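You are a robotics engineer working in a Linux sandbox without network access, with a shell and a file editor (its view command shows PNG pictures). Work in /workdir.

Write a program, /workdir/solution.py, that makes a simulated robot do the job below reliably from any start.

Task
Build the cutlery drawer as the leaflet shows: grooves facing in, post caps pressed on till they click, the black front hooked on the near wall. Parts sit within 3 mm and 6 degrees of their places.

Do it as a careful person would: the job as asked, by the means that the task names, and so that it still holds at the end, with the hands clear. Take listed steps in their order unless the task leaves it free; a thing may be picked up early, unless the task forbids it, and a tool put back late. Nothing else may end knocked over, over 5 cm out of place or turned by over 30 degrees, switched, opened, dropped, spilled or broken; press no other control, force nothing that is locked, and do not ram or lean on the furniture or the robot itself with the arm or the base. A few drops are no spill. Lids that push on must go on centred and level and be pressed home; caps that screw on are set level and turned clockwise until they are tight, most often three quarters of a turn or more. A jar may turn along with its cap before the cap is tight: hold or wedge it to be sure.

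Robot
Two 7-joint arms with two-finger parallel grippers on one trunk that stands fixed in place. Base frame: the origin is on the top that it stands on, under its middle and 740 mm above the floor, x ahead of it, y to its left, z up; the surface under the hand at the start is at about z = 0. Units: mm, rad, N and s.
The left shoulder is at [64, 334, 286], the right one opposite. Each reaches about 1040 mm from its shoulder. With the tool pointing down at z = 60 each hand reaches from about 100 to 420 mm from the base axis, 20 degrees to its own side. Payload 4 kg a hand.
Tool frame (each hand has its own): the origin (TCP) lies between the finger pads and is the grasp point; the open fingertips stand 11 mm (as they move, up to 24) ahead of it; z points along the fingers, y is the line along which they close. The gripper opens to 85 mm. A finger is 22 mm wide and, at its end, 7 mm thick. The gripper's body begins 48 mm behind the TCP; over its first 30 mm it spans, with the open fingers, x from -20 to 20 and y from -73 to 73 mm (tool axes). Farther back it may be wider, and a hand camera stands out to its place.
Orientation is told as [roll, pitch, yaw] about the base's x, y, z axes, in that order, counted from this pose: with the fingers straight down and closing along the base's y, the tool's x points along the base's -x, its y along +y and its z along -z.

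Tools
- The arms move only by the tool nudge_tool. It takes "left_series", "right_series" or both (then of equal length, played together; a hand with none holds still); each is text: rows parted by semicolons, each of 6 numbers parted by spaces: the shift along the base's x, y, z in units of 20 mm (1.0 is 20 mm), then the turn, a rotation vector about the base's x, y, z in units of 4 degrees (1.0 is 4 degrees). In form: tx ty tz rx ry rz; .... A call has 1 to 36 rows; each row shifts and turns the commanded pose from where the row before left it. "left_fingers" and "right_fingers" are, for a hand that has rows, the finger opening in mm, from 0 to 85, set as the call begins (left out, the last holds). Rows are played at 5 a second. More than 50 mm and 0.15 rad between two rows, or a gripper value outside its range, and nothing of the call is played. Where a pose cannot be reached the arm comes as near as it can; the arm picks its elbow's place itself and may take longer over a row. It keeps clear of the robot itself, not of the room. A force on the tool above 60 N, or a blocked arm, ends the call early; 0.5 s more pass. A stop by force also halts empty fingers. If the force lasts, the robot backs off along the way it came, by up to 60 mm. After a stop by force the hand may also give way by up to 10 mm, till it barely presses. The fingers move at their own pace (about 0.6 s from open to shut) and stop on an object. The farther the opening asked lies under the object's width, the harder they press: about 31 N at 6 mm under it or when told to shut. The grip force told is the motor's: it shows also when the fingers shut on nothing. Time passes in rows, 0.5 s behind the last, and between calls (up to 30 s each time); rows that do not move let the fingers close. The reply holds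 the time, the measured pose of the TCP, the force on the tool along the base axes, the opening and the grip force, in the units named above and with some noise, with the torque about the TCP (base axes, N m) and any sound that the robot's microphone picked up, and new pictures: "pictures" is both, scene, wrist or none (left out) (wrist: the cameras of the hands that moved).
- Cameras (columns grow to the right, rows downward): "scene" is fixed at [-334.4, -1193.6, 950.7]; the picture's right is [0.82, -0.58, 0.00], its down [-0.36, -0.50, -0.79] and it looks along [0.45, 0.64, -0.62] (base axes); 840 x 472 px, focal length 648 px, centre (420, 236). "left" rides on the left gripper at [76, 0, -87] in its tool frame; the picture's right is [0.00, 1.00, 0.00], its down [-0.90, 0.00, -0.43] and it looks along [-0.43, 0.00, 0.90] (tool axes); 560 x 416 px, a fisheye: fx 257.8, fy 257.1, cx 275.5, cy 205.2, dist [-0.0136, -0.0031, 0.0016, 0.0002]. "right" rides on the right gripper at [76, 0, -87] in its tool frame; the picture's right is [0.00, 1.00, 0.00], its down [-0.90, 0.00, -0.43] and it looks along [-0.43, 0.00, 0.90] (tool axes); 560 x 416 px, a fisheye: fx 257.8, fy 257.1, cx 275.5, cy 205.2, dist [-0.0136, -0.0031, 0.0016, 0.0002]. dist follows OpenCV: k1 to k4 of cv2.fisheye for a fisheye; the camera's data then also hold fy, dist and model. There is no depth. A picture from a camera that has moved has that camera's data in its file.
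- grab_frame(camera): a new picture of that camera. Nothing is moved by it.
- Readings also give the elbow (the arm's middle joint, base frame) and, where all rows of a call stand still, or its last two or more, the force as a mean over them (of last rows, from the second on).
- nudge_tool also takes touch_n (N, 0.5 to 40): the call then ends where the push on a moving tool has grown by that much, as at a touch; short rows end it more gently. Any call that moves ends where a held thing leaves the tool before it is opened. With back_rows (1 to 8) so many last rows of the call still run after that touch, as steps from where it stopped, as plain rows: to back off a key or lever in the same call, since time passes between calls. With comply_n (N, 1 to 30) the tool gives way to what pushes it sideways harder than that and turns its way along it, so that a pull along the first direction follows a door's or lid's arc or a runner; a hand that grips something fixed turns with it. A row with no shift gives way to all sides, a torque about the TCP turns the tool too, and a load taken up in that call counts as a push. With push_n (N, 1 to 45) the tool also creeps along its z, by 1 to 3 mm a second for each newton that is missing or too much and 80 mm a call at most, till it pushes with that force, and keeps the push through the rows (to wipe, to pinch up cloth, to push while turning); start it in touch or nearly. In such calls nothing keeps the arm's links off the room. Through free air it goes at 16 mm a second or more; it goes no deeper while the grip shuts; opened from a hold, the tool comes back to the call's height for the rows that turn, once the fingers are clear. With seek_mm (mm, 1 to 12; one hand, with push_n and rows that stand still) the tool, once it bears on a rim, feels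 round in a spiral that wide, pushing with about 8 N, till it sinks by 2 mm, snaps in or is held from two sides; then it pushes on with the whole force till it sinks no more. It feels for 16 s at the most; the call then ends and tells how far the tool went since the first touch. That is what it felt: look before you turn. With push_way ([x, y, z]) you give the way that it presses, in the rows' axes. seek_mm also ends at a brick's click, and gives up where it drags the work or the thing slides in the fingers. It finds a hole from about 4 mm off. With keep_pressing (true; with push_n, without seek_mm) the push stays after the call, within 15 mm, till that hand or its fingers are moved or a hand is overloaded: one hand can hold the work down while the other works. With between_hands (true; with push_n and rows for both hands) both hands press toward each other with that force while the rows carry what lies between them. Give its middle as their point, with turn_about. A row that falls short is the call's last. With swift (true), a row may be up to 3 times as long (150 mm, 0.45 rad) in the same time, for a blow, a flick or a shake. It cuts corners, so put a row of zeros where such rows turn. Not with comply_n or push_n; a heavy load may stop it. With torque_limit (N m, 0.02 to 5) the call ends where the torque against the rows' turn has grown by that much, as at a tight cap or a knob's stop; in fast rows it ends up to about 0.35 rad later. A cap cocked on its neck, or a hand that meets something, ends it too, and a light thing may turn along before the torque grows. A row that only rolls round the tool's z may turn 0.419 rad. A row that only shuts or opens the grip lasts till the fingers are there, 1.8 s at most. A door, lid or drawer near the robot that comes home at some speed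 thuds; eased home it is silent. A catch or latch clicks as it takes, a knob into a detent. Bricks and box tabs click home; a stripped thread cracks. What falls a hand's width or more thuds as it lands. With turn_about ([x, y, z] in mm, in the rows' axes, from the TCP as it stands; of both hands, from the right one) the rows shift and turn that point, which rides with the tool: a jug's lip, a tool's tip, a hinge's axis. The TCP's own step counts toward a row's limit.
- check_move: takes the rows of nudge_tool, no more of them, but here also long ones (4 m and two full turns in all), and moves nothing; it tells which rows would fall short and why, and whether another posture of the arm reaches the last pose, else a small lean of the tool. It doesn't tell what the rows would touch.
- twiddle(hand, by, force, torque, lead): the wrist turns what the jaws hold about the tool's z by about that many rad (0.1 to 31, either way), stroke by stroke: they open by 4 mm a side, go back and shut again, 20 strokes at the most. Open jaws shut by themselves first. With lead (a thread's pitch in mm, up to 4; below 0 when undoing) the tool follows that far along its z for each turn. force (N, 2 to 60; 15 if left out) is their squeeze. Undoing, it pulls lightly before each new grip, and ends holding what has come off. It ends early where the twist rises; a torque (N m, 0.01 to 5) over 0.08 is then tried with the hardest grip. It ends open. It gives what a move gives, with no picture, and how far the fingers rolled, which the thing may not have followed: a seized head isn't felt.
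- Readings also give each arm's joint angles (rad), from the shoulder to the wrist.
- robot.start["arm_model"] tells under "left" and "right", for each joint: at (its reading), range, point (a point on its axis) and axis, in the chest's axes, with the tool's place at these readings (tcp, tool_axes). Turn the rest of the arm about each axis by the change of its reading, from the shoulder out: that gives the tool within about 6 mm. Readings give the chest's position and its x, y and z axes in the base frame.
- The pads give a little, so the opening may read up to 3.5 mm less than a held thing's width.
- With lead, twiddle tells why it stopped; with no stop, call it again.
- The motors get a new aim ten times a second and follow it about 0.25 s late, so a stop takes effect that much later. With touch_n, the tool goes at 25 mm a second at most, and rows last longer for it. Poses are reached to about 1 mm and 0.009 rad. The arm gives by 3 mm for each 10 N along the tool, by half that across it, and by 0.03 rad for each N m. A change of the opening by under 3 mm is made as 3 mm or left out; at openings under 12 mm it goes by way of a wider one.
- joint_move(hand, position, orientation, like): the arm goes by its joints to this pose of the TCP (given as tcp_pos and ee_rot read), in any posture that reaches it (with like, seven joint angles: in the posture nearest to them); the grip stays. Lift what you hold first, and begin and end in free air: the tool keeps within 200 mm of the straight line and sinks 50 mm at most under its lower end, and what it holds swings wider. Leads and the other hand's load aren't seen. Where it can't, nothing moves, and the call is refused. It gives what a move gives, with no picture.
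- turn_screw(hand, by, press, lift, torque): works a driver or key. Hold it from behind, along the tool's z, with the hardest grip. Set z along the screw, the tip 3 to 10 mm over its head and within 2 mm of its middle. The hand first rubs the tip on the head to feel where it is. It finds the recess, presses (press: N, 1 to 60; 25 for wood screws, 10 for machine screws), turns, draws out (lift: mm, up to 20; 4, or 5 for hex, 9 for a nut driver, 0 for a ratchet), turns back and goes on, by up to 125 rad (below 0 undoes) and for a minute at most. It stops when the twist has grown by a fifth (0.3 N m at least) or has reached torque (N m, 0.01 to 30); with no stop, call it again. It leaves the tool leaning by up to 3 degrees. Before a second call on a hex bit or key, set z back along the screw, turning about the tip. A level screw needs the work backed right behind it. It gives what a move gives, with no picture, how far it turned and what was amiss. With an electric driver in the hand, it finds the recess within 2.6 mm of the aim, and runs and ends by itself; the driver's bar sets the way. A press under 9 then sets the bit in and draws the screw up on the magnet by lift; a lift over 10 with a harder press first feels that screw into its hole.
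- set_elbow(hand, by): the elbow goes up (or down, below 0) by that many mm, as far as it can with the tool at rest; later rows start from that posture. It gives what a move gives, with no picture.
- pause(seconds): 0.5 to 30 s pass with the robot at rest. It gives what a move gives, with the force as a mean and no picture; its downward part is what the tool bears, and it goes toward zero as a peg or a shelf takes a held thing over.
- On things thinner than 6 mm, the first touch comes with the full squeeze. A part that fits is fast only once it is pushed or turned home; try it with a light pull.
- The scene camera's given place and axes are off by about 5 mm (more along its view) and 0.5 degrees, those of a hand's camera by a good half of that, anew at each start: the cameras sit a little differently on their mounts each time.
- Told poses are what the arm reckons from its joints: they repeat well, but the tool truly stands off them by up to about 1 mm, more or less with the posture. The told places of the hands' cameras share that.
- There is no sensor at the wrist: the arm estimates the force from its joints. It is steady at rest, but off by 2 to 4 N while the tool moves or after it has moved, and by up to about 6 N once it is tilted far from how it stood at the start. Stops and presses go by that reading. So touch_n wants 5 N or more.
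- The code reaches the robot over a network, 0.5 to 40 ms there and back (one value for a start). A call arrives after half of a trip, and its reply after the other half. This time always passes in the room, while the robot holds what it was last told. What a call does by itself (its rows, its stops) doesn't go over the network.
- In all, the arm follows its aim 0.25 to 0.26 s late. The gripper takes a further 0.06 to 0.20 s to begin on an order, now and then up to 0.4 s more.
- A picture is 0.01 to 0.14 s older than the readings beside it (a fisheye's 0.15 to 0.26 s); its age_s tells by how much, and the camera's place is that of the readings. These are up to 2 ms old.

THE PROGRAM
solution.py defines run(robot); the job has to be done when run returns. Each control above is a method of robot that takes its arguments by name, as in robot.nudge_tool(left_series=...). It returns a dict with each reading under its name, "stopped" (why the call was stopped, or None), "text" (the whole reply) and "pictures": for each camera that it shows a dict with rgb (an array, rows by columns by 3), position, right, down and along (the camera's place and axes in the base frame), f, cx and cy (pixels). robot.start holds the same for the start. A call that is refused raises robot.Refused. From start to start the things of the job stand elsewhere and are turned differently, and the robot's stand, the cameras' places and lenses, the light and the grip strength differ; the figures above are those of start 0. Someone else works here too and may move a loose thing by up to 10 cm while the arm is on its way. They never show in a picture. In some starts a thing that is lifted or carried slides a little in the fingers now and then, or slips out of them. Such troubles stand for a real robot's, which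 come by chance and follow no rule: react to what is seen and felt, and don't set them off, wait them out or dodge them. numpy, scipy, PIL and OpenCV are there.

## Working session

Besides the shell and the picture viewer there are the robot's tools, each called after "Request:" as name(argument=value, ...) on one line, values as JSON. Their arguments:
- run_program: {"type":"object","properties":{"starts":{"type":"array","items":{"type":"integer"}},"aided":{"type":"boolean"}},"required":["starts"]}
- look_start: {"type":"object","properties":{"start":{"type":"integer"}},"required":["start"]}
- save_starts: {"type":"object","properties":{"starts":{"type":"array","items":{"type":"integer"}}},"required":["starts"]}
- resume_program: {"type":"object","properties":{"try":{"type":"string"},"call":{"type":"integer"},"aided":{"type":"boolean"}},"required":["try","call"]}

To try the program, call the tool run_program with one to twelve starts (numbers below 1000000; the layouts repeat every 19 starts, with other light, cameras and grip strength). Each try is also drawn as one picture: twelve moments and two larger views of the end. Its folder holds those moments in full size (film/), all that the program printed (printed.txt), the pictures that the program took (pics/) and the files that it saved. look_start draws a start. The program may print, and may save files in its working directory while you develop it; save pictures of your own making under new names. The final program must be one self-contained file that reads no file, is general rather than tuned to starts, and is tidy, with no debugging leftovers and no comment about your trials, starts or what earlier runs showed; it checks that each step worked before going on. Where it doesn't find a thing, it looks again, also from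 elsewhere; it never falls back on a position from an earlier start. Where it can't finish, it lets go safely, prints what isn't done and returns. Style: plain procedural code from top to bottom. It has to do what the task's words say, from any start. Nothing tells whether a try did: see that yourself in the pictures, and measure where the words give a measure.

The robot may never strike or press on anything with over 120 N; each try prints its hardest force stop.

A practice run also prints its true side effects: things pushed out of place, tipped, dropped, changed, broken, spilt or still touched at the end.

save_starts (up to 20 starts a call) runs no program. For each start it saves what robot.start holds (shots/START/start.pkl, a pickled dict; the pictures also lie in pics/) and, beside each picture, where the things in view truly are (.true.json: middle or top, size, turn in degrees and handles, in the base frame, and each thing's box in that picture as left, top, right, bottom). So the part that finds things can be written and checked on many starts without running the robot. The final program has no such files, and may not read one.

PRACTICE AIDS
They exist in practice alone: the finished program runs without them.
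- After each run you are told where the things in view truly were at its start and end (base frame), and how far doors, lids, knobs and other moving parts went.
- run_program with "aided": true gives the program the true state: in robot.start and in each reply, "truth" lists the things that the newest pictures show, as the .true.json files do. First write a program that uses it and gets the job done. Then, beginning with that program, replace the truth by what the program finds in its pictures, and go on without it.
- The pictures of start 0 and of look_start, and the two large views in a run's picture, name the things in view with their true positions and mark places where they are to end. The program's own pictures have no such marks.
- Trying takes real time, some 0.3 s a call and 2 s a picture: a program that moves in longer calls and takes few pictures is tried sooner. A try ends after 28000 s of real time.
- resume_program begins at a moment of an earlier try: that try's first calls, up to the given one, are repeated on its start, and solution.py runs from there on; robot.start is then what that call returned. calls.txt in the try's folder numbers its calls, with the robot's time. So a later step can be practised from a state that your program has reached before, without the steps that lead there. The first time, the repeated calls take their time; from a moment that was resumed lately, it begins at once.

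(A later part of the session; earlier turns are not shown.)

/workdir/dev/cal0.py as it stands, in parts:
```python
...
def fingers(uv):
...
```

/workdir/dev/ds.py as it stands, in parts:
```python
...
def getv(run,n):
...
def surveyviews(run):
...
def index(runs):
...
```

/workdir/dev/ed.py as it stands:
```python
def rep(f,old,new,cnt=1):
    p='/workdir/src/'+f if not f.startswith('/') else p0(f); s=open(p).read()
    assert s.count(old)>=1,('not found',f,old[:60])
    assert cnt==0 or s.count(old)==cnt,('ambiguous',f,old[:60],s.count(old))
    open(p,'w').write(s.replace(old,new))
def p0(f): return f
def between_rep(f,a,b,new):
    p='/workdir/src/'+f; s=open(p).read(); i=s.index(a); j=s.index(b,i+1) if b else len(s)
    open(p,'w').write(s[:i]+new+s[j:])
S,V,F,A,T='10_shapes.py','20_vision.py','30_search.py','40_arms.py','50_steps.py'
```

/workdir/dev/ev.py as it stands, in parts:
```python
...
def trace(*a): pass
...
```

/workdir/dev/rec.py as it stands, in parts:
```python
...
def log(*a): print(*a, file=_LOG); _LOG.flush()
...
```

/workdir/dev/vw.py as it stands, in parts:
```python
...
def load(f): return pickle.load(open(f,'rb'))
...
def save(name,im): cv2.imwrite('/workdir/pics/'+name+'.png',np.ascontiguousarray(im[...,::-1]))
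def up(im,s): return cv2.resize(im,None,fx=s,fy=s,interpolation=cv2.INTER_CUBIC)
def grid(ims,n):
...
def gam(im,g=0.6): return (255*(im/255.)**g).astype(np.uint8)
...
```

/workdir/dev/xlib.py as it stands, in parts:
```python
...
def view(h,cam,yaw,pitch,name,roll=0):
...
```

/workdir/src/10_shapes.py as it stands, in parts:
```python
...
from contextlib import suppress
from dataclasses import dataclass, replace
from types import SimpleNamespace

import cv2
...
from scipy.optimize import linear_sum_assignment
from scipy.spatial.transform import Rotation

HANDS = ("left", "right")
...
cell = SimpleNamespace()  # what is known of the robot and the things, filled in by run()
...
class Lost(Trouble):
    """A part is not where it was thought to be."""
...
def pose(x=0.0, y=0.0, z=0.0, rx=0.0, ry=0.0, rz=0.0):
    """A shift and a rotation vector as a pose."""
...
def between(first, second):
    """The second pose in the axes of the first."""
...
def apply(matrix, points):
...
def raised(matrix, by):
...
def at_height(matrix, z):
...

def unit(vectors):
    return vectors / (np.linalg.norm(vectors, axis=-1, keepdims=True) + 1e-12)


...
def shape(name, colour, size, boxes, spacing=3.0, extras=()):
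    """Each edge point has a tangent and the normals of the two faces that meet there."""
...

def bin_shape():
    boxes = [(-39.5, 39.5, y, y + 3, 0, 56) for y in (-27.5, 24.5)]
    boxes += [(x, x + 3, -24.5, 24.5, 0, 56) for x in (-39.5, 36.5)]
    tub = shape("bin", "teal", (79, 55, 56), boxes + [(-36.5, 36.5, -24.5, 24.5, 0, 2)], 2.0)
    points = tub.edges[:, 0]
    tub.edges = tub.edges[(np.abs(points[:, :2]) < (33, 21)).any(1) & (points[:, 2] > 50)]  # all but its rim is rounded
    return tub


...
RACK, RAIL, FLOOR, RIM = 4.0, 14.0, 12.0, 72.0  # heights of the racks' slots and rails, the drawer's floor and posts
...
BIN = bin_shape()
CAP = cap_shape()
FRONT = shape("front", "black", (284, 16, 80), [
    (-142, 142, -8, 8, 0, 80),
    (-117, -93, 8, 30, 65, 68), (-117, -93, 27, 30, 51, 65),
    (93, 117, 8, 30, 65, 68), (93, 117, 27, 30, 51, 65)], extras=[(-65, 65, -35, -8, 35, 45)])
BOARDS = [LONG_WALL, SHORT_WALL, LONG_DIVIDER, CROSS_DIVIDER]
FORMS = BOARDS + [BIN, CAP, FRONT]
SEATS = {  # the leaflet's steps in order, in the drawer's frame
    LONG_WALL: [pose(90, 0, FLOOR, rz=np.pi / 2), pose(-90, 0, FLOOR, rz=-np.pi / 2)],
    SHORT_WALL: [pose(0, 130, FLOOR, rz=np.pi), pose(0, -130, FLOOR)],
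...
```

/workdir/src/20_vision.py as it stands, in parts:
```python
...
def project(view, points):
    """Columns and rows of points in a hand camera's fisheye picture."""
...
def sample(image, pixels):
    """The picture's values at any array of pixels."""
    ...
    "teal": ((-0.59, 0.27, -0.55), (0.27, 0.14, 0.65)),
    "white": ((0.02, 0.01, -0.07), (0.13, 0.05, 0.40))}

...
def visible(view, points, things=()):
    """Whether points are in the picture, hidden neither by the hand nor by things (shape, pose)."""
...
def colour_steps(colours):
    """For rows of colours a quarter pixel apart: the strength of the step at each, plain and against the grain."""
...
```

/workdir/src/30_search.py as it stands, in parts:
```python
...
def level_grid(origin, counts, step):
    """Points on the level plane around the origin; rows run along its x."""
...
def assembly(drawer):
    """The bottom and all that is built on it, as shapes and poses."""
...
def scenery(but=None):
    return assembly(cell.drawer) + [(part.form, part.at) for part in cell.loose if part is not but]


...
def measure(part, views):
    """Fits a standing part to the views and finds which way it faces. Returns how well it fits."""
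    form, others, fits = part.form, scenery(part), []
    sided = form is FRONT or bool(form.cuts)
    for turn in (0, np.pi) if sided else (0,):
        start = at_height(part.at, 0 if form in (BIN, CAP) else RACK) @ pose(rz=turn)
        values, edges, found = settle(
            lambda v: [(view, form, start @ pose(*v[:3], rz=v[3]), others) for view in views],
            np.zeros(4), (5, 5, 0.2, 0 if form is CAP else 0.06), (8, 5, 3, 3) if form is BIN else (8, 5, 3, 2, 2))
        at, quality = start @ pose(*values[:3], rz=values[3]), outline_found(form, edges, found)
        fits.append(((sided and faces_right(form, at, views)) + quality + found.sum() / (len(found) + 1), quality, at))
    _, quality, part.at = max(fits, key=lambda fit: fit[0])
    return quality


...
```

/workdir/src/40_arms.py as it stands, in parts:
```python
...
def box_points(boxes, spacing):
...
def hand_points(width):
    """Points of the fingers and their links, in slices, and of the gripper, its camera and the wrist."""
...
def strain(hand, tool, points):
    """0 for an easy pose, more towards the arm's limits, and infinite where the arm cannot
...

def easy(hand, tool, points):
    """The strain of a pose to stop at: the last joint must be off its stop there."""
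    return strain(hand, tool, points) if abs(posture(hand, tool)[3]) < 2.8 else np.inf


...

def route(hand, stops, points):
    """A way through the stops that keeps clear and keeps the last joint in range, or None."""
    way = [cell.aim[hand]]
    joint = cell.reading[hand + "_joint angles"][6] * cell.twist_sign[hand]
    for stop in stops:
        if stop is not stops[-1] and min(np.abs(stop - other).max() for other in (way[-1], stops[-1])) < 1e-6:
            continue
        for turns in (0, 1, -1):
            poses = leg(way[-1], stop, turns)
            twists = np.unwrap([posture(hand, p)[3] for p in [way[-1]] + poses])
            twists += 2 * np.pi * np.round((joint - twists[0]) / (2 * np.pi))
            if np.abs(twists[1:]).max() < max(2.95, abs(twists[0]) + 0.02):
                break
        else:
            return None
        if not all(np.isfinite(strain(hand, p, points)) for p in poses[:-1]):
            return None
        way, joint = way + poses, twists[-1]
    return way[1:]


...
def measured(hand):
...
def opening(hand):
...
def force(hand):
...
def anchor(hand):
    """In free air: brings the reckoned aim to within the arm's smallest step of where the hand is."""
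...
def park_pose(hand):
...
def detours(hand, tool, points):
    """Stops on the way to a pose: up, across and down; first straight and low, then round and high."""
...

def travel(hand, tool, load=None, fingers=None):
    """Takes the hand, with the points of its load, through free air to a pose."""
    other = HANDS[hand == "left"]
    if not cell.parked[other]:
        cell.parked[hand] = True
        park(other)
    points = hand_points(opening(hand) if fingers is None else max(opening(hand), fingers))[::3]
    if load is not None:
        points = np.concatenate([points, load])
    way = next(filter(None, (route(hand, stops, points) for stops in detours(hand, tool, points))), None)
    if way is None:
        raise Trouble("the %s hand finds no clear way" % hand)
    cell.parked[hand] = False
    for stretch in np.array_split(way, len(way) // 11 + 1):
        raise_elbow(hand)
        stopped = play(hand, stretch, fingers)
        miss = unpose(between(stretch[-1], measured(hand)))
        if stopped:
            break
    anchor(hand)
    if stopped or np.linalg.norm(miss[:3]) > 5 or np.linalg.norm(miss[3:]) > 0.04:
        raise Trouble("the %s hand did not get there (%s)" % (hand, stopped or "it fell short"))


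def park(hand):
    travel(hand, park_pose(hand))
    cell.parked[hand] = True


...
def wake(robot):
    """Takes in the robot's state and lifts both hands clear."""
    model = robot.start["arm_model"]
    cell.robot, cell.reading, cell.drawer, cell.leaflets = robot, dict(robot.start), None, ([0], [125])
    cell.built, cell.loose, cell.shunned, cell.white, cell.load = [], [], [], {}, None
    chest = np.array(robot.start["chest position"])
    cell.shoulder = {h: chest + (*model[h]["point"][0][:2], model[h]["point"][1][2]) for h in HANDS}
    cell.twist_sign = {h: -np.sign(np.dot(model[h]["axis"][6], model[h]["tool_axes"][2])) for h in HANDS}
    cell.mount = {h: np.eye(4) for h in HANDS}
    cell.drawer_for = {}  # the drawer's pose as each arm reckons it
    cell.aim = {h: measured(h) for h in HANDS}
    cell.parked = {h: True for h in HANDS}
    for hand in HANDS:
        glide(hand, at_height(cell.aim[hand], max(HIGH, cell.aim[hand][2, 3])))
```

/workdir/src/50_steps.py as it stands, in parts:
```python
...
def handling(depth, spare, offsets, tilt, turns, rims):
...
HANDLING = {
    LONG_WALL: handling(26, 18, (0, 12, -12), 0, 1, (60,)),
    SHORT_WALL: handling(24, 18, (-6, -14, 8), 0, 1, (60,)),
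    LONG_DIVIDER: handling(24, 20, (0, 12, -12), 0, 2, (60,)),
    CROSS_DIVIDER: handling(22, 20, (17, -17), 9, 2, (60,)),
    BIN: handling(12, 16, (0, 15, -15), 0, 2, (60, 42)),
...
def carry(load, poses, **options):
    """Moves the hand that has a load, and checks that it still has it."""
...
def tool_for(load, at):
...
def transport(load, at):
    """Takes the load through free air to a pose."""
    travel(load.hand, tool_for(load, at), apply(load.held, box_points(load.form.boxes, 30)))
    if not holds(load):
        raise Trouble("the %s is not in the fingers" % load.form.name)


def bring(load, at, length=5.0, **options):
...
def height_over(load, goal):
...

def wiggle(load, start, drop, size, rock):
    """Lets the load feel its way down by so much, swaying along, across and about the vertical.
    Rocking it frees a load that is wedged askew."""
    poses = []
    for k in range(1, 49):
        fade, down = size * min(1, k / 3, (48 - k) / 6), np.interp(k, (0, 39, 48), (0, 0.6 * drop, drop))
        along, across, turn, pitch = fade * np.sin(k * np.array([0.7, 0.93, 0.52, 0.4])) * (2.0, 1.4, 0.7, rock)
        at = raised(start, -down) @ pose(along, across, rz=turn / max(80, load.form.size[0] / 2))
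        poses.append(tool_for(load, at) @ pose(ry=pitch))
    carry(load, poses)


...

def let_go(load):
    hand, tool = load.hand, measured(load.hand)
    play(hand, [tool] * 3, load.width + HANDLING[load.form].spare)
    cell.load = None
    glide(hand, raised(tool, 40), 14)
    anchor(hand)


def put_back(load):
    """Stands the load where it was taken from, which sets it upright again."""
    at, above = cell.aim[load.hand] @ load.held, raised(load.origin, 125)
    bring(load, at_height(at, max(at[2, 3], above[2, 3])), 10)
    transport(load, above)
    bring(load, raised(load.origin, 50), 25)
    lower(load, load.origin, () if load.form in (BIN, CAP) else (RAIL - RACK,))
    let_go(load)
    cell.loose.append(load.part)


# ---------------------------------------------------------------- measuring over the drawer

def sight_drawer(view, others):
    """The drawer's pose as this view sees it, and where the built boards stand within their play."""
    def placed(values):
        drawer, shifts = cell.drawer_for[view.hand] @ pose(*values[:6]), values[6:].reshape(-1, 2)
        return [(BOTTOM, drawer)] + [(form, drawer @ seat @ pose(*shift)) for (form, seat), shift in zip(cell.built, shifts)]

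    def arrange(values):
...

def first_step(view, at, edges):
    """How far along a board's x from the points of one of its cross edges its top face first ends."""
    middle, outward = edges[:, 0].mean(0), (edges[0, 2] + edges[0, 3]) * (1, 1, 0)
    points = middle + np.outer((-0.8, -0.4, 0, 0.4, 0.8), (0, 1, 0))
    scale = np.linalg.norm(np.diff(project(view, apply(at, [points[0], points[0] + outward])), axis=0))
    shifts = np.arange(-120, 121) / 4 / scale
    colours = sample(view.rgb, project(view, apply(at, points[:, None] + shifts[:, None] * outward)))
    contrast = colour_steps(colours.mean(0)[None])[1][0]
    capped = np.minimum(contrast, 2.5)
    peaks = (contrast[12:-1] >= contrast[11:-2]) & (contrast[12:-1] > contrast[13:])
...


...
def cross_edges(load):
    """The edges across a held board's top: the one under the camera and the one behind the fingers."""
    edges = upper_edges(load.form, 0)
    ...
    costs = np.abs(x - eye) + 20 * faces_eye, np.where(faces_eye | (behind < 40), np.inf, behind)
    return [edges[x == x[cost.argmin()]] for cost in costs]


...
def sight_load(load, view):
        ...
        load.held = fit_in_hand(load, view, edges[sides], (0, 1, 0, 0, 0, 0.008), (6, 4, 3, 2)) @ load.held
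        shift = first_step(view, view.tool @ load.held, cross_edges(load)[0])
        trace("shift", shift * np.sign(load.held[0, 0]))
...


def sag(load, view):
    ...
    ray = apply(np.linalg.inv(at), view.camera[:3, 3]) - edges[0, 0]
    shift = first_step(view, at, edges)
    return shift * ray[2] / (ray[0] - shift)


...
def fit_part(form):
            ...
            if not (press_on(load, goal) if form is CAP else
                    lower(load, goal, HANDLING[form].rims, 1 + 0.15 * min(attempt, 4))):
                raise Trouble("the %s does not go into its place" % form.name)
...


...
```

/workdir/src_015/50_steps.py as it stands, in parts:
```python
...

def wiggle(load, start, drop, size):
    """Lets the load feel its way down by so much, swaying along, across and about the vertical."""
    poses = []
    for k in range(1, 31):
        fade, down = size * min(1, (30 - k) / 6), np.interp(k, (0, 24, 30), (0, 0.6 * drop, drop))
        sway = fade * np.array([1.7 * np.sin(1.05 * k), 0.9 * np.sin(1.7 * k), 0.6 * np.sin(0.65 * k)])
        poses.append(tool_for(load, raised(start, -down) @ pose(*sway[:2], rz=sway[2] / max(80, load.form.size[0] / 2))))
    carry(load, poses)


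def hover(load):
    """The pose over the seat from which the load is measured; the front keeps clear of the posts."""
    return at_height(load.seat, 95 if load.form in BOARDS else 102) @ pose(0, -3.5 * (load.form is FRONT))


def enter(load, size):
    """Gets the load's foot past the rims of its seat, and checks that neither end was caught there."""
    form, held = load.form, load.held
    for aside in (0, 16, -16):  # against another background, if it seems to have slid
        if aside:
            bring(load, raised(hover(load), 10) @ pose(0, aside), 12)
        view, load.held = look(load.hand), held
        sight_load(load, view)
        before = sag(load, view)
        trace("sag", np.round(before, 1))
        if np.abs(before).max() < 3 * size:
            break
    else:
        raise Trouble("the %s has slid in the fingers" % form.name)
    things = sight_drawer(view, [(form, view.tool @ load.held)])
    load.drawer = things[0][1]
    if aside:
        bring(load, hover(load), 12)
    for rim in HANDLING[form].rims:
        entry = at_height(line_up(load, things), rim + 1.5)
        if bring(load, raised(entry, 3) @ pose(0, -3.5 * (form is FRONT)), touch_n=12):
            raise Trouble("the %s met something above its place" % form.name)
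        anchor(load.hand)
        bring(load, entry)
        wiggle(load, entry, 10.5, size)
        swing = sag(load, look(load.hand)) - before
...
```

View /workdir/pics/a.png

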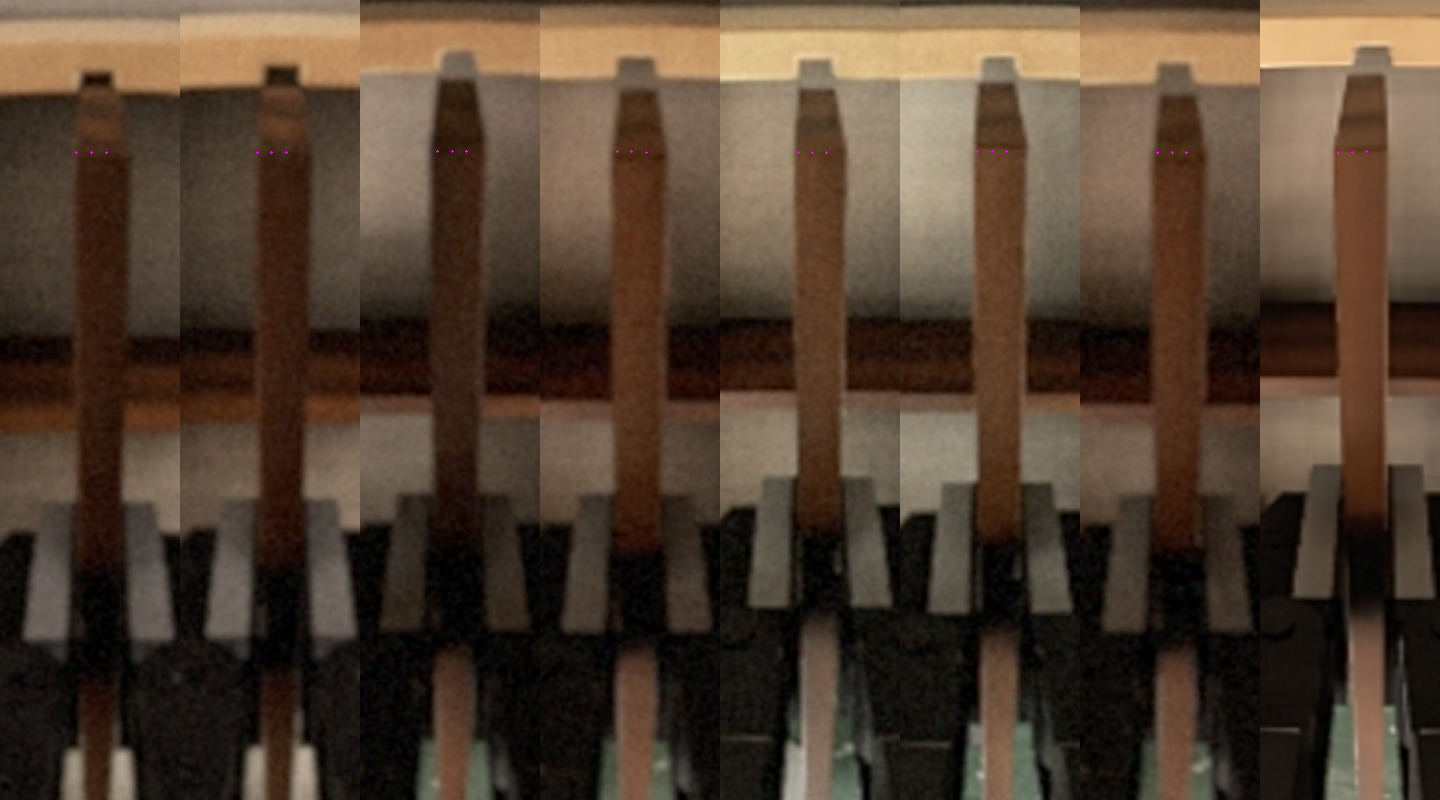

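View /workdir/start0/pics/000_scene.png

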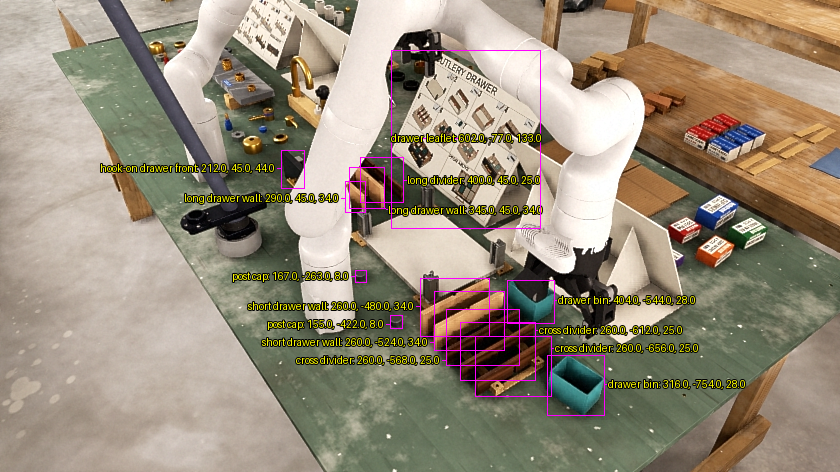

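```bash
cd /workdir && cat > dev/x8.py <<'E'
exec(open('/workdir/dev/ds.py').read())
ims=[]
for run in sys.argv[1:]:
    V=surveyviews(run)
    P=level_grid(pose(350,0,0),(400,800),2.0)
    tot=0;W=1e-9
    for v in V:
        ray=v.camera[:3,3]-P; d=np.linalg.norm(ray,axis=-1); w=(ray[...,2]/d)**8*(200/d)**2
        w*=visible(v,P.reshape(-1,3)).reshape(w.shape)
        tot=tot+w[...,None]*sample(v.rgb,project(v,P))/cell.white[v.hand]*200; W=W+w
    ims.append(np.clip(tot/W[...,None],0,255).astype(np.uint8)[::-1,::-1])
save('a',grid(ims,2))
E
python dev/x8.py 016_start40 016_start42 016_start43 016_start51
```

```text
(no output)
```

View /workdir/pics/a.png

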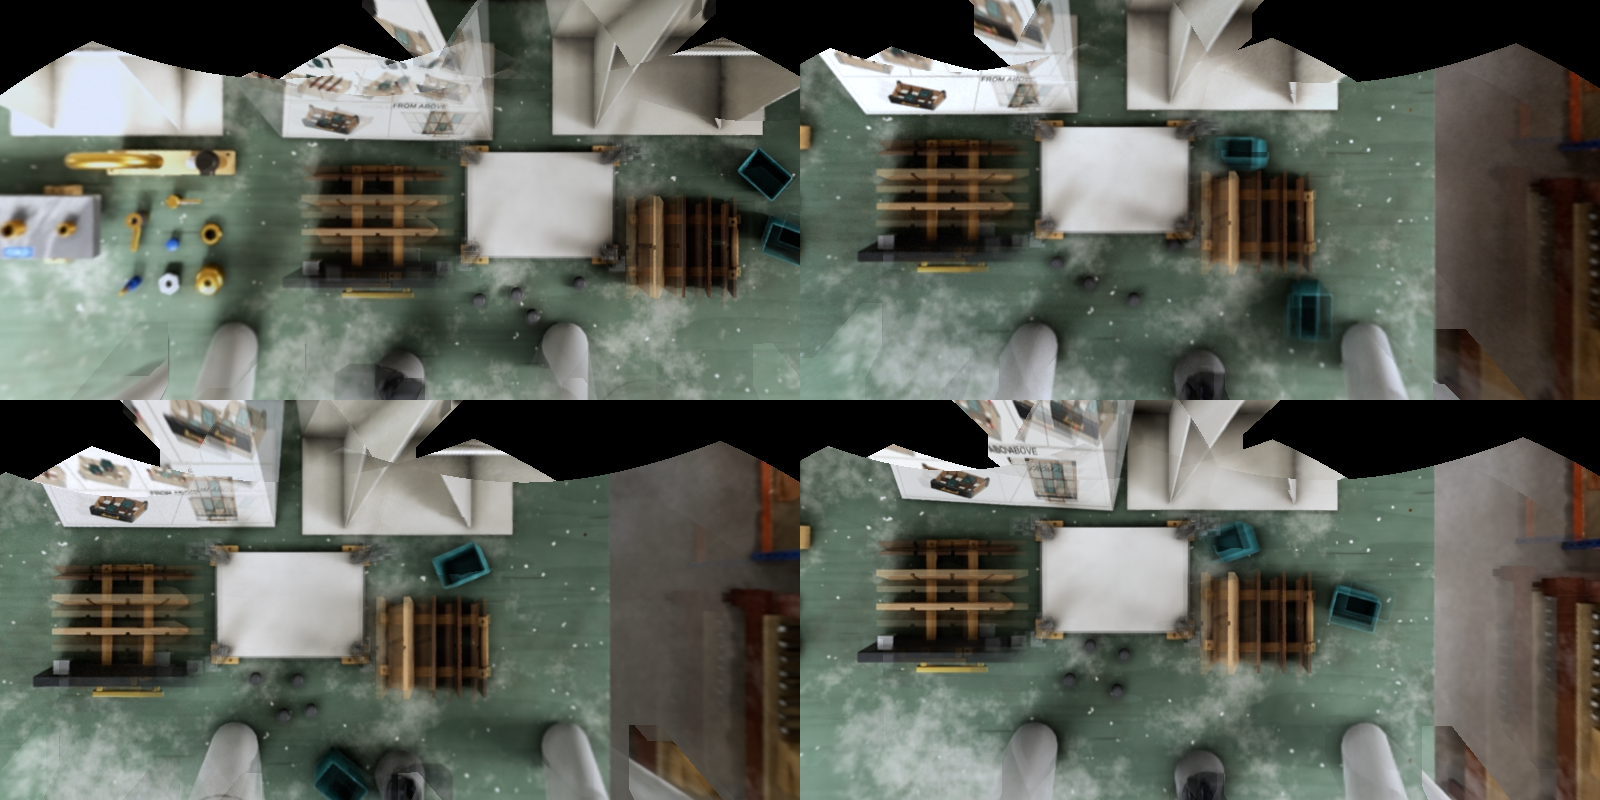

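```bash
cd /workdir && for r in runs/01[2-6]_start*; do python - $r <<'E'
import sys,re,os
r=sys.argv[1]
if os.path.exists(r+'/log.txt'):
    L=open(r+'/log.txt').read().split('\n'); t0=None; part=''
    for i,l in enumerate(L):
        if l.startswith('====='): part=' '.join(l.split()[1:-3])
        m=re.match(r'\s+([\d.]+) [lr] (\d+) to',l)
        if not m: continue
        w=float(re.search(r' w ([\d.]+)',l).group(1))
        if 'left the' in l or 'leaves' in l or 'slip' in l or 'no longer' in l or 'lost' in l:
            print(r[5:],part,'|',re.sub(r'\s+',' ',l)[:60],'|',l[l.index("['"):][:110] if "['" in l else '')
E
done
```

```text
013_start1 2 short wall |  165.9 l 6 to [315.7 -73.5 164.4] err [0.5 1.2 0.6] [-0.3 -0 | ['stopped in row 6 (left hand): the held thing left the tool; the commanded pose is now the measured one']
015_start24 1 long wall |  264.5 l 14 to [269.6 378. 167. ] err [ 15.4 126.4 0.2] [-0. | ['stopped in row 5 (left hand): the held thing left the tool']
015_start25 10 post cap |  875.6 l 15 to [481.4 302.3 129.8] err [-211.6 -150.3 6.5] [ | ['heard: thud', 'stopped in row 5 (left hand): the held thing left the tool']
016_start42 0 long wall |  106.3 l 6 to [394.1 494.9 162.4] err [0. 0.5 0.7] [ 0.1 0.2 | ['stopped in row 6 (left hand): the held thing left the tool']
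016_start42 4 long divider |  287.0 l 6 to [450.7 494.1 146.3] err [-0.2 -0.3 0.6] [-0.1  | ['stopped in row 6 (left hand): the held thing left the tool']
016_start42 13 post cap |  1160.6 r 8 to [301.5 38.4 129.4] err [-115.2 181.6 4.4] [ 0 | ['heard: thud', 'stopped in row 1 (right hand): the held thing left the tool']
016_start42 14 front |  1239.1 l 6 to [265.5 494.2 196.1] err [ -0.2 -0.3 -19.5] [  | ['stopped in row 6 (left hand): the held thing left the tool']
016_start45 8 bin |  439.0 r 7 to [ 295.5 -248.4 165.3] err [ 2.4 -5.2 6.1] [-0. | ['stopped in row 6 (right hand): the held thing left the tool']
016_start49 0 long wall |  107.0 l 6 to [396.4 495.6 162.4] err [ -0.7 -0.3 -12.7] [ 0 | ['stopped in row 6 (left hand): the held thing left the tool']
016_start49 1 long wall |  160.9 l 6 to [341.2 495.3 162.4] err [ 0.7 -0.6 -5.8] [-0.  | ['stopped in row 6 (left hand): the held thing left the tool']
016_start49 1 long wall |  178.8 l 6 to [341. 494.6 162.3] err [ 0.5 -0.3 -18. ] [ 0.  | ['stopped in row 6 (left hand): the held thing left the tool']
```

```bash
cd /workdir && cp -r src src_016 && cat > /tmp/e1.py <<'E'
exec(open('/workdir/dev/ed.py').read())
rep(T,'CROSS_DIVIDER: handling(22, 20, (17, -17), 9, 2, (60,)),','CROSS_DIVIDER: handling(22, 20, (17, -17), 9, 2, (60, 21)),')
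between_rep(T,'def wiggle(','def let_go(','''def wiggle(load, start, drop, size):
    """Lets the load feel its way down by so much, swaying along, across and about the vertical."""
    poses = []
    for k in range(1, 49):
        fade, down = size * min(1, k / 3, (48 - k) / 6), np.interp(k, (0, 39, 48), (0, 0.6 * drop, drop))
        along, across, turn = fade * np.sin(k * np.array([0.7, 0.93, 0.52])) * (2.0, 1.4, 0.7)
        poses.append(tool_for(load, raised(start, -down) @ pose(along, across, rz=turn / max(80, load.form.size[0] / 2))))
    carry(load, poses)


def toe_in(load, rim, size):
    """Lets a board feel its way into its two slots, one end after the other. Each end goes in
    drawn back from its slot's bottom, since an end that catches only turns the board in the fingers."""
    side, poses = np.sign(apply(np.linalg.inv(load.held), (10, 0, 0))[0]), []
    for k in range(57):
        first, second = (np.interp(k, (0, 22, 56), (top + load.sag, middle, -8)) for top, middle in ((2.5, -4), (11.5, 5)))
        along = np.interp(k, (20, 24, 50, 56), (-1.3, 1.2, 1.2, 0))
        across = 2.2 * size * min(1, k / 2, (56 - k) / 6) * np.sin(0.9 * k)
        lean = side * (second - first) / load.form.size[0]
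        poses.append(tool_for(load, rim @ pose(side * along, across, (first + second) / 2, ry=lean)))
    carry(load, poses)


def lower(load, goal, size):
    """Lowers the load into its seat, feeling its way at each rim. Returns whether it got down."""
    hand, rims = load.hand, HANDLING[load.form].rims
    for rim in rims:
        slots = load.form in BOARDS and rim == rims[0]
        start = raised(goal, rim + (7 if slots else 2.5) + load.sag)
        if bring(load, start, touch_n=12):
            trace("lowered", rim, height_over(load, goal), True)
            return False
        anchor(hand)
        free = force(hand)
        if slots:
            toe_in(load, raised(goal, rim), size)
        else:
            wiggle(load, start, 12 + load.sag, size)
        push = (force(hand) - free)[:2]
        trace("pushed", np.round(push, 1), height_over(load, goal) - rim)
        goal = pose(*np.clip(0.3 * push, -1.5, 1.5) * (np.abs(push) > 2)) @ goal
    touch_down(load, goal)
    trace("lowered", 0, height_over(load, goal), False)
    return height_over(load, goal) < 7


def touch_down(load, goal):
    """Lowers the load till it rests on something, at the latest a little under its goal."""
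    if not bring(load, raised(goal, min(2.5 + load.sag, height_over(load, goal))), touch_n=12):
        bring(load, raised(goal, -3), 2, touch_n=10)


''')
between_rep(T,'def put_back(','# ---------------------------------------------------------------- measuring','''def put_back(load):
    """Stands the load where it was taken from, which sets it upright again."""
    at = cell.aim[load.hand] @ load.held
    if at[2, 3] < RIM + 15 and bring(load, at_height(at, RIM + 15), touch_n=7):
        bring(load, at, touch_n=7)
        let_go(load)
        raise Lost("the %s is stuck in the drawer" % load.form.name)
    transport(load, raised(load.origin, 125))
    bring(load, raised(load.origin, 50), 25)
    if load.origin[2, 3] > RACK / 2:
        bring(load, raised(load.origin, RAIL - RACK + 3), touch_n=10)
        wiggle(load, raised(load.origin, height_over(load, load.origin) + 1), 10, 1.2)
    touch_down(load, load.origin)
    trace("back", height_over(load, load.origin))
    let_go(load)
    cell.loose.append(load.part)


''')
rep(T,'lower(load, goal, HANDLING[form].rims, 1 + 0.15 * min(attempt, 4))','lower(load, goal, 1 + 0.15 * min(attempt, 4))')
rep(T,'''def first_step(view, at, edges):
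    """How far along a board's x from the points of one of its cross edges its top face first ends."""''','''def first_step(view, at, edges, reach):
    """How far along a board's x from the points of one of its cross edges it first ends, within so many pixels."""''')
rep(T,'shifts = np.arange(-120, 121) / 4 / scale','shifts = np.arange(-4 * reach, 4 * reach + 1) / 4 / scale')
rep(T,'''    """The edges across a held board's top: the one under the camera and the one behind the fingers."""''','''    """The edges across a held board's outline: the one under the camera and the one behind the fingers."""''')
rep(T,'''    return [edges[x == x[cost.argmin()]] for cost in costs]''','''    edges[faces_eye & (np.abs(x) == load.form.size[0] / 2), 0, 2] = 0  # an end face in view ends at its foot
    return [edges[x == x[cost.argmin()]] for cost in costs]''')
rep(T,'cross_edges(load)[0])','cross_edges(load)[0], 14)')
rep(T,'shift = first_step(view, at, edges)','shift = first_step(view, at, edges, 30)')
E
python /tmp/e1.py && export OMP_NUM_THREADS=1 && R16=$(for k in 40 41 42 43 44 45 46 47 48 49 50 51; do echo -n "016_start$k "; done) && time F="lw sw ld cd" TH=1.6 python dev/ev.py hand $R16
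```

```text
hand cd    n=35 med [-0.76 -0.52  0.78  0.19  0.46  0.46] mad [1.17 0.51 0.56 0.92 0.68 0.68] min [-6.25 -2.17 -0.28 -1.34 -2.46 -2.46] max [1.66 1.2  6.93 1.44 2.62 2.62]
       016_start41 31 [-4.86 -0.34  5.28  0.59  1.88  1.88]
       016_start41 34 [-5.19 -0.52  5.61 -0.29  1.88  1.88]
       016_start42 47 [-5.86 -2.17  6.93  1.13  2.12  2.12]
       016_start42 49 [-5.16 -1.66  5.37  0.99  2.37  2.37]
       016_start43 34 [-5.32 -0.75  5.23  0.13  0.94  0.94]
       016_start43 37 [-4.38 -0.53  4.52  0.02  2.17  2.17]
       016_start43 39 [-4.89 -1.63  5.66  1.42  1.66  1.66]
       016_start45 37 [-5.08 -0.26  5.58 -0.63  2.09  2.09]
       016_start46 37 [-6.25  0.06  6.43  0.19  2.62  2.62]
       016_start48 31 [-0.66  1.2   0.59 -0.48 -0.91 -0.91]
       016_start48 37 [ 1.62 -1.08  0.29 -0.23 -2.46 -2.46]
       016_start49 45 [-2.09 -0.29  2.54 -1.07  0.46  0.46]
hand ld    n=11 med [ 0.07 -0.4   0.11 -0.14 -0.91 -0.91] mad [0.51 0.65 0.58 0.27 0.49 0.49] min [-0.76 -1.2  -1.54 -0.54 -1.66 -1.66] max [ 0.87  0.35  0.99  1.14 -0.   -0.  ]
hand lw    n=26 med [ 0.48 -0.27 -0.39  0.32 -0.73 -0.73] mad [0.51 0.59 0.51 0.42 0.31 0.31] min [-0.44 -1.89 -1.46 -0.43 -1.3  -1.3 ] max [ 2.39  0.8   0.39  1.83 -0.   -0.  ]
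       016_start44 21 [ 2.39 -0.57 -0.58  1.83 -0.92 -0.92]
hand sw    n=23 med [ 0.   -0.45  0.42  0.22 -0.2  -0.2 ] mad [0.44 0.58 0.65 0.61 0.59 0.59] min [-1.36 -1.56 -1.38 -1.44 -9.4  -9.4 ] max [ 1.63  0.76  1.37  1.52 24.09 24.09]
       016_start40 22 [-0.01 -0.38 -1.38  0.63 -9.4  -9.4 ]
       016_start42 28 [-1.3  -0.19  0.96  0.07 24.09 24.09]
       016_start43 25 [-0.55 -0.45  0.61  0.63  1.68  1.68]
       016_start48 22 [ 1.63 -0.91 -0.28 -0.35 -0.61 -0.61]
       016_start48 25 [ 1.61 -1.56 -0.73  0.28 -0.   -0.  ]
real	0m8.660s
user	0m15.781s
sys	0m0.451s
```

```bash
cd /workdir && cat > dev/x9.py <<'E'
exec(open('/workdir/dev/ds.py').read())
R16=['016_start%d'%k for k in range(40,52)]
ims=[]
for run,n,tag,lf,nb,tr,z in index(R16):
    if tag=='take_aim' and lf==3 and z<147:
        v=getv(run,n); l=cell.load; at=v.tool@l.held
        e=cross_edges(l)[0]; c=project(v,apply(at,e[:,0])).mean(0)
        im=cv2.getRectSubPix(v.u8,(24,70),(float(c[0])+1,float(c[1])+8))
        im=gam(up(im,3),0.7).copy(); im[int((34.5-8+.5)*3),:6]=(255,0,255)
        ims.append(im)
save('a',grid(ims,18)); print(len(ims))
E
python dev/x9.py
```

```text
36
```

View /workdir/pics/a.png

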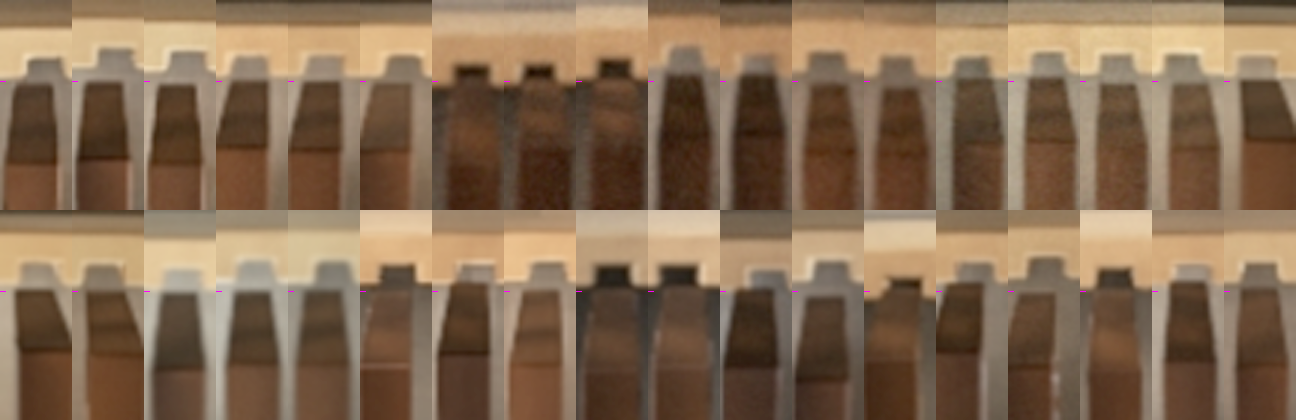

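```bash
cd /workdir && cat > /tmp/e1.py <<'E'
exec(open('/workdir/dev/ed.py').read())
rep(T,'it first ends, within so many pixels.','it first ends, within a reach.')
rep(T,'shifts = np.arange(-4 * reach, 4 * reach + 1) / 4 / scale','pixels = int(min(30, reach * scale))\n    shifts = np.arange(-4 * pixels, 4 * pixels + 1) / 4 / scale')
rep(T,'cross_edges(load)[0], 14)','cross_edges(load)[0], 4.5)')
rep(T,'shift = first_step(view, at, edges, 30)','shift = first_step(view, at, edges, 100)')
E
python /tmp/e1.py && export OMP_NUM_THREADS=1 && R16=$(for k in 40 41 42 43 44 45 46 47 48 49 50 51; do echo -n "016_start$k "; done) && time F="lw sw ld cd" TH=1.6 python dev/ev.py hand $R16; F="lw sw ld cd" TH=1.6 python dev/ev.py hand
```

```text
hand cd    n=35 med [-0.35 -0.51  0.65  0.16  0.23  0.23] mad [0.69 0.49 0.48 0.91 0.67 0.67] min [-3.36 -2.17 -0.28 -1.34 -2.46 -2.46] max [1.66 1.2  4.28 1.44 1.63 1.63]
       016_start42 47 [-3.22 -2.17  4.28  1.12  0.92  0.92]
       016_start48 31 [-0.66  1.2   0.59 -0.48 -0.91 -0.91]
       016_start48 37 [ 1.62 -1.08  0.29 -0.23 -2.46 -2.46]
       016_start49 45 [-2.09 -0.29  2.54 -1.07  0.46  0.46]
       016_start50 34 [-3.36 -0.17  3.18  0.25  1.63  1.63]
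       016_start51 34 [-2.56 -0.31  2.79  0.36  1.42  1.42]
hand ld    n=11 med [ 0.07 -0.4   0.11 -0.14 -0.91 -0.91] mad [0.51 0.65 0.58 0.27 0.49 0.49] min [-0.76 -1.2  -1.54 -0.54 -1.66 -1.66] max [ 0.87  0.35  0.99  1.14 -0.   -0.  ]
hand lw    n=26 med [ 0.48 -0.27 -0.39  0.32 -0.73 -0.73] mad [0.51 0.59 0.51 0.42 0.31 0.31] min [-0.44 -1.89 -1.46 -0.43 -1.3  -1.3 ] max [ 2.39  0.8   0.39  1.83 -0.   -0.  ]
       016_start44 21 [ 2.39 -0.57 -0.58  1.83 -0.92 -0.92]
hand sw    n=23 med [ 0.   -0.45  0.42  0.22 -0.2  -0.2 ] mad [0.44 0.58 0.65 0.61 0.59 0.59] min [-1.36 -1.56 -1.38 -1.44 -9.4  -9.4 ] max [ 1.63  0.76  1.37  1.52 24.09 24.09]
       016_start40 22 [-0.01 -0.38 -1.38  0.63 -9.4  -9.4 ]
       016_start42 28 [-1.3  -0.19  0.96  0.07 24.09 24.09]
       016_start43 25 [-0.55 -0.45  0.61  0.63  1.68  1.68]
       016_start48 22 [ 1.63 -0.91 -0.28 -0.35 -0.61 -0.61]
       016_start48 25 [ 1.61 -1.56 -0.73  0.28 -0.   -0.  ]
hand cd    n=34 med [-0.37 -0.37  0.85 -0.11 -0.23 -0.23] mad [1.01 0.71 0.55 0.44 0.66 0.66] min [-3.88 -1.48 -0.17 -0.97 -2.84 -2.84] max [1.17 1.27 4.41 0.8  2.4  2.4 ]
       015_start19 43 [-0.91 -0.21  1.05  0.59 -2.84 -2.84]
       015_start20 40 [-2.07 -1.48  2.87  0.08  0.22  0.22]
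       015_start21 40 [-3.88 -0.37  4.41 -0.93  2.4   2.4 ]
       015_start27 40 [-0.4   0.44  1.54 -0.14 -2.21 -2.21]
       015_start27 44 [-0.29  0.89  1.36 -0.44 -2.42 -2.42]
hand ld    n=12 med [ 0.23 -0.24 -0.38 -0.08 -0.84 -0.84] mad [0.67 0.5  0.36 0.26 0.39 0.39] min [-1.4  -0.85 -1.09 -0.53 -1.31 -1.31] max [ 0.92  0.98  0.23  0.26 -0.18 -0.18]
hand lw    n=30 med [ 0.35 -0.33 -0.27  0.17 -0.37 -0.37] mad [0.71 0.53 0.56 0.59 0.55 0.55] min [-1.43 -1.13 -3.03 -1.19 -1.28 -1.28] max [ 2.11  1.1   0.73  1.97 25.51 25.51]
       015_start19 20 [ 2.11 -0.32 -3.03  1.24 -0.94 -0.94]
       015_start19 23 [ 0.94  0.64 -1.96  0.15 -0.38 -0.38]
       015_start24 23 [-0.48 -0.69  0.01  1.97  0.19  0.19]
       015_start23 20 [ 0.05 -0.4  -0.14 -0.48 25.51 25.51]
       013_start0 16 [ 0.62 -1.09 -0.82  0.39 24.85 24.85]
hand sw    n=24 med [-0.2  -0.25  0.31 -0.13  0.    0.  ] mad [0.88 0.61 0.56 0.57 0.3  0.3 ] min [-1.3  -1.94 -1.63 -1.29 -1.15 -1.15] max [0.94 1.21 1.32 1.26 0.39 0.39]
       015_start34 28 [ 0.94 -0.79 -1.63  0.83 -1.01 -1.01]
real	0m5.269s
user	0m9.651s
sys	0m0.088s
```

```bash
cd /workdir && cat > /tmp/e1.py <<'E'
exec(open('/workdir/dev/ed.py').read())
rep(T,'''    contrast = colour_steps(colours.mean(0)[None])[1][0]
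''','''    if middle[2] == 0:  # an end face has shadows on it, but is warmer than what lies beyond its foot
        warmth = np.log(colours.mean(0) / cell.white[view.hand] + 0.05) @ (1, 0, -1)
        return shifts[gaussian_filter1d(warmth, 4, order=1).argmin()] * outward[0]
    contrast = colour_steps(colours.mean(0)[None])[1][0]
''')
E
python /tmp/e1.py && export OMP_NUM_THREADS=1 && R16=$(for k in 40 41 42 43 44 45 46 47 48 49 50 51; do echo -n "016_start$k "; done) && time F="cd" TH=1.4 python dev/ev.py hand $R16; F="cd" TH=1.4 python dev/ev.py hand
```

```text
hand cd    n=35 med [-0.29 -0.51  0.68  0.16  0.22  0.22] mad [0.51 0.49 0.47 0.92 0.69 0.69] min [-1.65 -2.15 -2.84 -1.34 -2.46 -2.46] max [3.05 1.2  1.79 1.45 0.93 0.93]
       016_start42 47 [ 1.46 -2.15 -0.4   1.1  -0.88 -0.88]
       016_start42 49 [ 3.05 -1.65 -2.84  0.97 -0.88 -0.88]
       016_start48 31 [-0.42  1.2   0.34 -0.48 -0.91 -0.91]
       016_start48 34 [ 1.41 -1.02 -0.   -0.3  -0.   -0.  ]
       016_start48 37 [ 1.5  -1.08  0.41 -0.23 -2.46 -2.46]
hand cd    n=34 med [-0.29 -0.38  0.92 -0.11 -0.23 -0.23] mad [0.86 0.71 0.48 0.44 0.68 0.68] min [-1.76 -1.47 -1.56 -0.97 -2.84 -2.84] max [1.66 1.28 1.78 0.8  0.7  0.7 ]
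       015_start19 43 [-1.15 -0.21  1.29  0.59 -2.84 -2.84]
       015_start20 36 [ 1.66  1.28 -1.56  0.33 -0.43 -0.43]
       015_start27 44 [-0.29  0.89  1.36 -0.44 -2.42 -2.42]
real	0m3.132s
user	0m5.433s
sys	0m0.079s
```

```bash
cd /workdir && cat > dev/x8.py <<'E'
exec(open('/workdir/dev/ds.py').read())
ims=[]
run='016_start41'
I=index([run])
for (x,y,sel) in [(-30,325,lambda r:r[4]==14 and r[2]=='approach'),(-80,-290,lambda r:r[4]==7 and r[2]=='approach')]:
    v=getv(run,[r for r in I if sel(r)][0][1])
    P=level_grid(at_height(cell.drawer@pose(x,y),14),(640,640),0.5)
    im=gam(sample(v.u8,project(v,P)),0.7).copy()[::-1,::-1].copy()
    for k in range(-150,151,10):
        c=int(319.5-2*k); L=12 if k%50==0 else 5
        im[c,:L]=255; im[:L,c]=255
    ims.append(im)
save('a',grid(ims,2))
E
python dev/x8.py
```

```text
(no output)
```

View /workdir/pics/a.png

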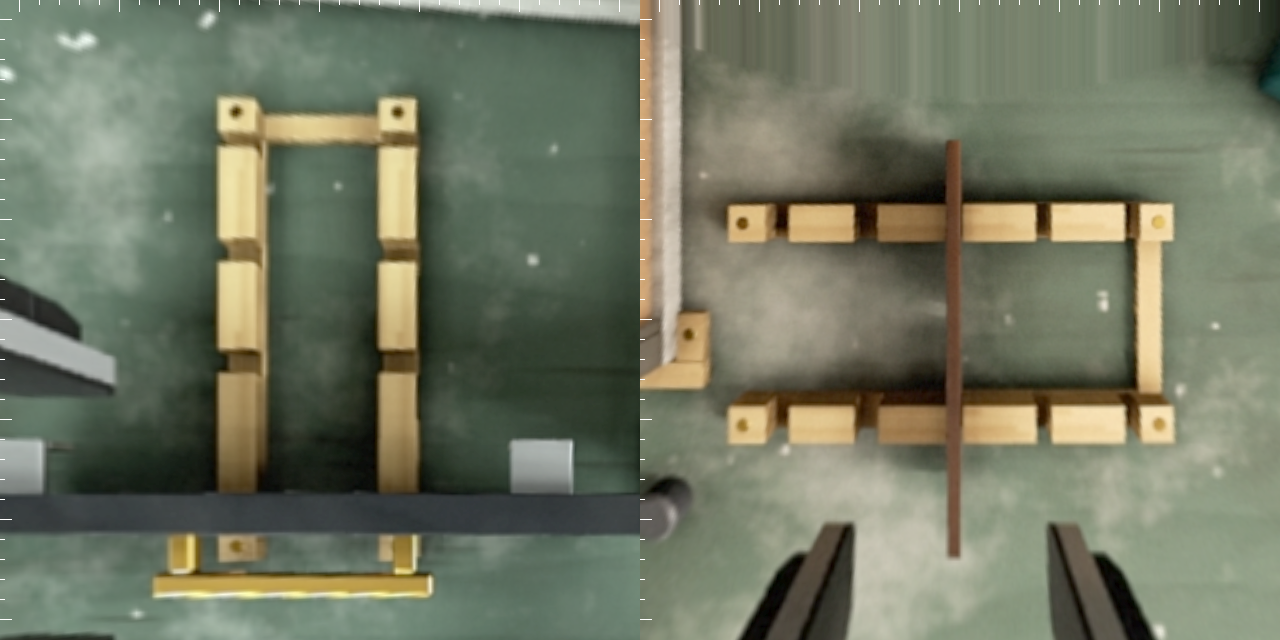

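```bash
cd /workdir && cat > /tmp/e1.py <<'E'
exec(open('/workdir/dev/ed.py').read())
rep(S,'from dataclasses import dataclass, replace\n','from dataclasses import dataclass, replace\nfrom functools import cache\n')
rep(S,'from scipy.spatial.transform','from scipy.spatial import cKDTree\nfrom scipy.spatial.transform')
rep(S,'''def unit(vectors):''','''def lean_of(matrix):
    """The angle of a pose's z from the vertical."""
    return np.arccos(np.clip(matrix[2, 2], -1, 1))


def unit(vectors):''')
rep(S,'''def bin_shape():''','''def rails_shape(form):
    """The stretch of a rack's two rails in which a part of this form stands."""
    gauge, reach = 40 if form.size[0] > 200 else 50, 22 + 1.5 * form.size[1]
    return shape("rails", "pale", (2 * gauge + 20, 2 * reach, RAIL - RACK),
                 [(x - 10, x + 10, -reach, reach, -RACK, RAIL - RACK) for x in (-gauge, gauge)], 20.0)


def bin_shape():''')
rep(S,'FORMS = BOARDS + [BIN, CAP, FRONT]\n','FORMS = BOARDS + [BIN, CAP, FRONT]\nRAILS = {form: rails_shape(form) for form in BOARDS + [FRONT]}\n')
rep(V,'''    "white": ((0.02''','''    "wood": ((0.72, 0.02, -0.7), (0.33, 0.12, 1.3)),
    "dark": ((0.05, -0.01, -1.8), (0.30, 0.09, 0.75)),
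    "white": ((0.02''')
rep(F,'''    return assembly(cell.drawer) + [(part.form, part.at) for part in cell.loose if part is not but]
''','''    return (assembly(cell.drawer) + [(RAILS[slot.form], slot.at) for slot in cell.slots]
            + [(part.form, part.at) for part in cell.loose if part is not but])


def footing(part):
    """The height at which a part stands: in a rack's slot or on the bench."""
    in_slot = any((np.abs(between(slot.at, part.at)[:2, 3]) < (90, 8)).all() for slot in cell.slots)
    return RACK if part.form in RAILS and (in_slot or not cell.slots) else 0.0
''')
rep(F,'at_height(part.at, 0 if form in (BIN, CAP) else RACK)','at_height(part.at, footing(part))')
# arms
rep(A,'''def route(hand, stops, points):
    """A way through the stops that keeps clear and keeps the last joint in range, or None."""
    way = [cell.aim[hand]]
''','''def occupied(hand):
    """Points of the hand and of its load."""
    points = hand_points(opening(hand))
    if cell.load and cell.load.hand == hand:
        points = np.concatenate([points, apply(cell.load.held, box_points(cell.load.form.boxes, 30))])
    return points


def route(hand, stops, points, beside):
    """A way through the stops that keeps clear, also of the points beside, and keeps the last joint in range, or None."""
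    way = [cell.aim[hand]]
''')
rep(A,'''        if not all(np.isfinite(strain(hand, p, points)) for p in poses[:-1]):''','''        if not all(np.isfinite(strain(hand, p, points)) and apart(beside, apply(p, points), 25) for p in poses[:-1]):''')
rep(A,'''def easy(hand, tool, points):''','''def apart(tree, points, gap):
    return tree is None or np.isinf(tree.query(points, distance_upper_bound=gap)[0]).all()


def easy(hand, tool, points):''')
between_rep(A,'def travel(','    if way is None:','''def travel(hand, tool, fingers=None, alone=True):
    """Takes the hand through free air to a pose. If it is to be alone, the other hand is parked first."""
    other = HANDS[hand == "left"]
    if alone and not cell.parked[other]:
        park(other, alone=False)
    beside = None if alone else cKDTree(apply(measured(other), occupied(other)))
    points = np.concatenate([hand_points(fingers or opening(hand))[::3], occupied(hand)[::-3]])
    way = next(filter(None, (route(hand, stops, points, beside) for stops in detours(hand, tool, points))), None)
''')
rep(A,'''def park(hand):
    travel(hand, park_pose(hand))''','''def park(hand, alone=True):
    travel(hand, park_pose(hand), alone=alone)''')
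rep(A,'''    cell.built, cell.loose, cell.shunned, cell.white, cell.load = [], [], [], {}, None
''','''    cell.built, cell.loose, cell.slots, cell.shunned, cell.searched = [], [], [], [], []
    cell.white, cell.load, cell.astray = {}, None, None  # astray: where a part was last known that may have fallen
''')
rep(T,'travel(load.hand, tool_for(load, at), apply(load.held, box_points(load.form.boxes, 30)))','travel(load.hand, tool_for(load, at))')
E
python /tmp/e1.py; grep -n "parked" src/*.py
```

```text
src/40_arms.py:213:    """Takes the hand through free air to a pose. If it is to be alone, the other hand is parked first."""
src/40_arms.py:215:    if alone and not cell.parked[other]:
src/40_arms.py:222:    cell.parked[hand] = False
src/40_arms.py:236:    cell.parked[hand] = True
src/40_arms.py:257:    cell.parked = {h: True for h in HANDS}
src/50_steps.py:30:            cell.parked = dict.fromkeys(HANDS, True)
src/50_steps.py:32:        cell.parked = dict.fromkeys(HANDS, False)
src/50_steps.py:164:        cost += easy(hand, take, hull) + 0.3 * cell.parked[hand] + 0.1 * abs(wrap(heading(take) - heading(cell.aim[hand])))
```

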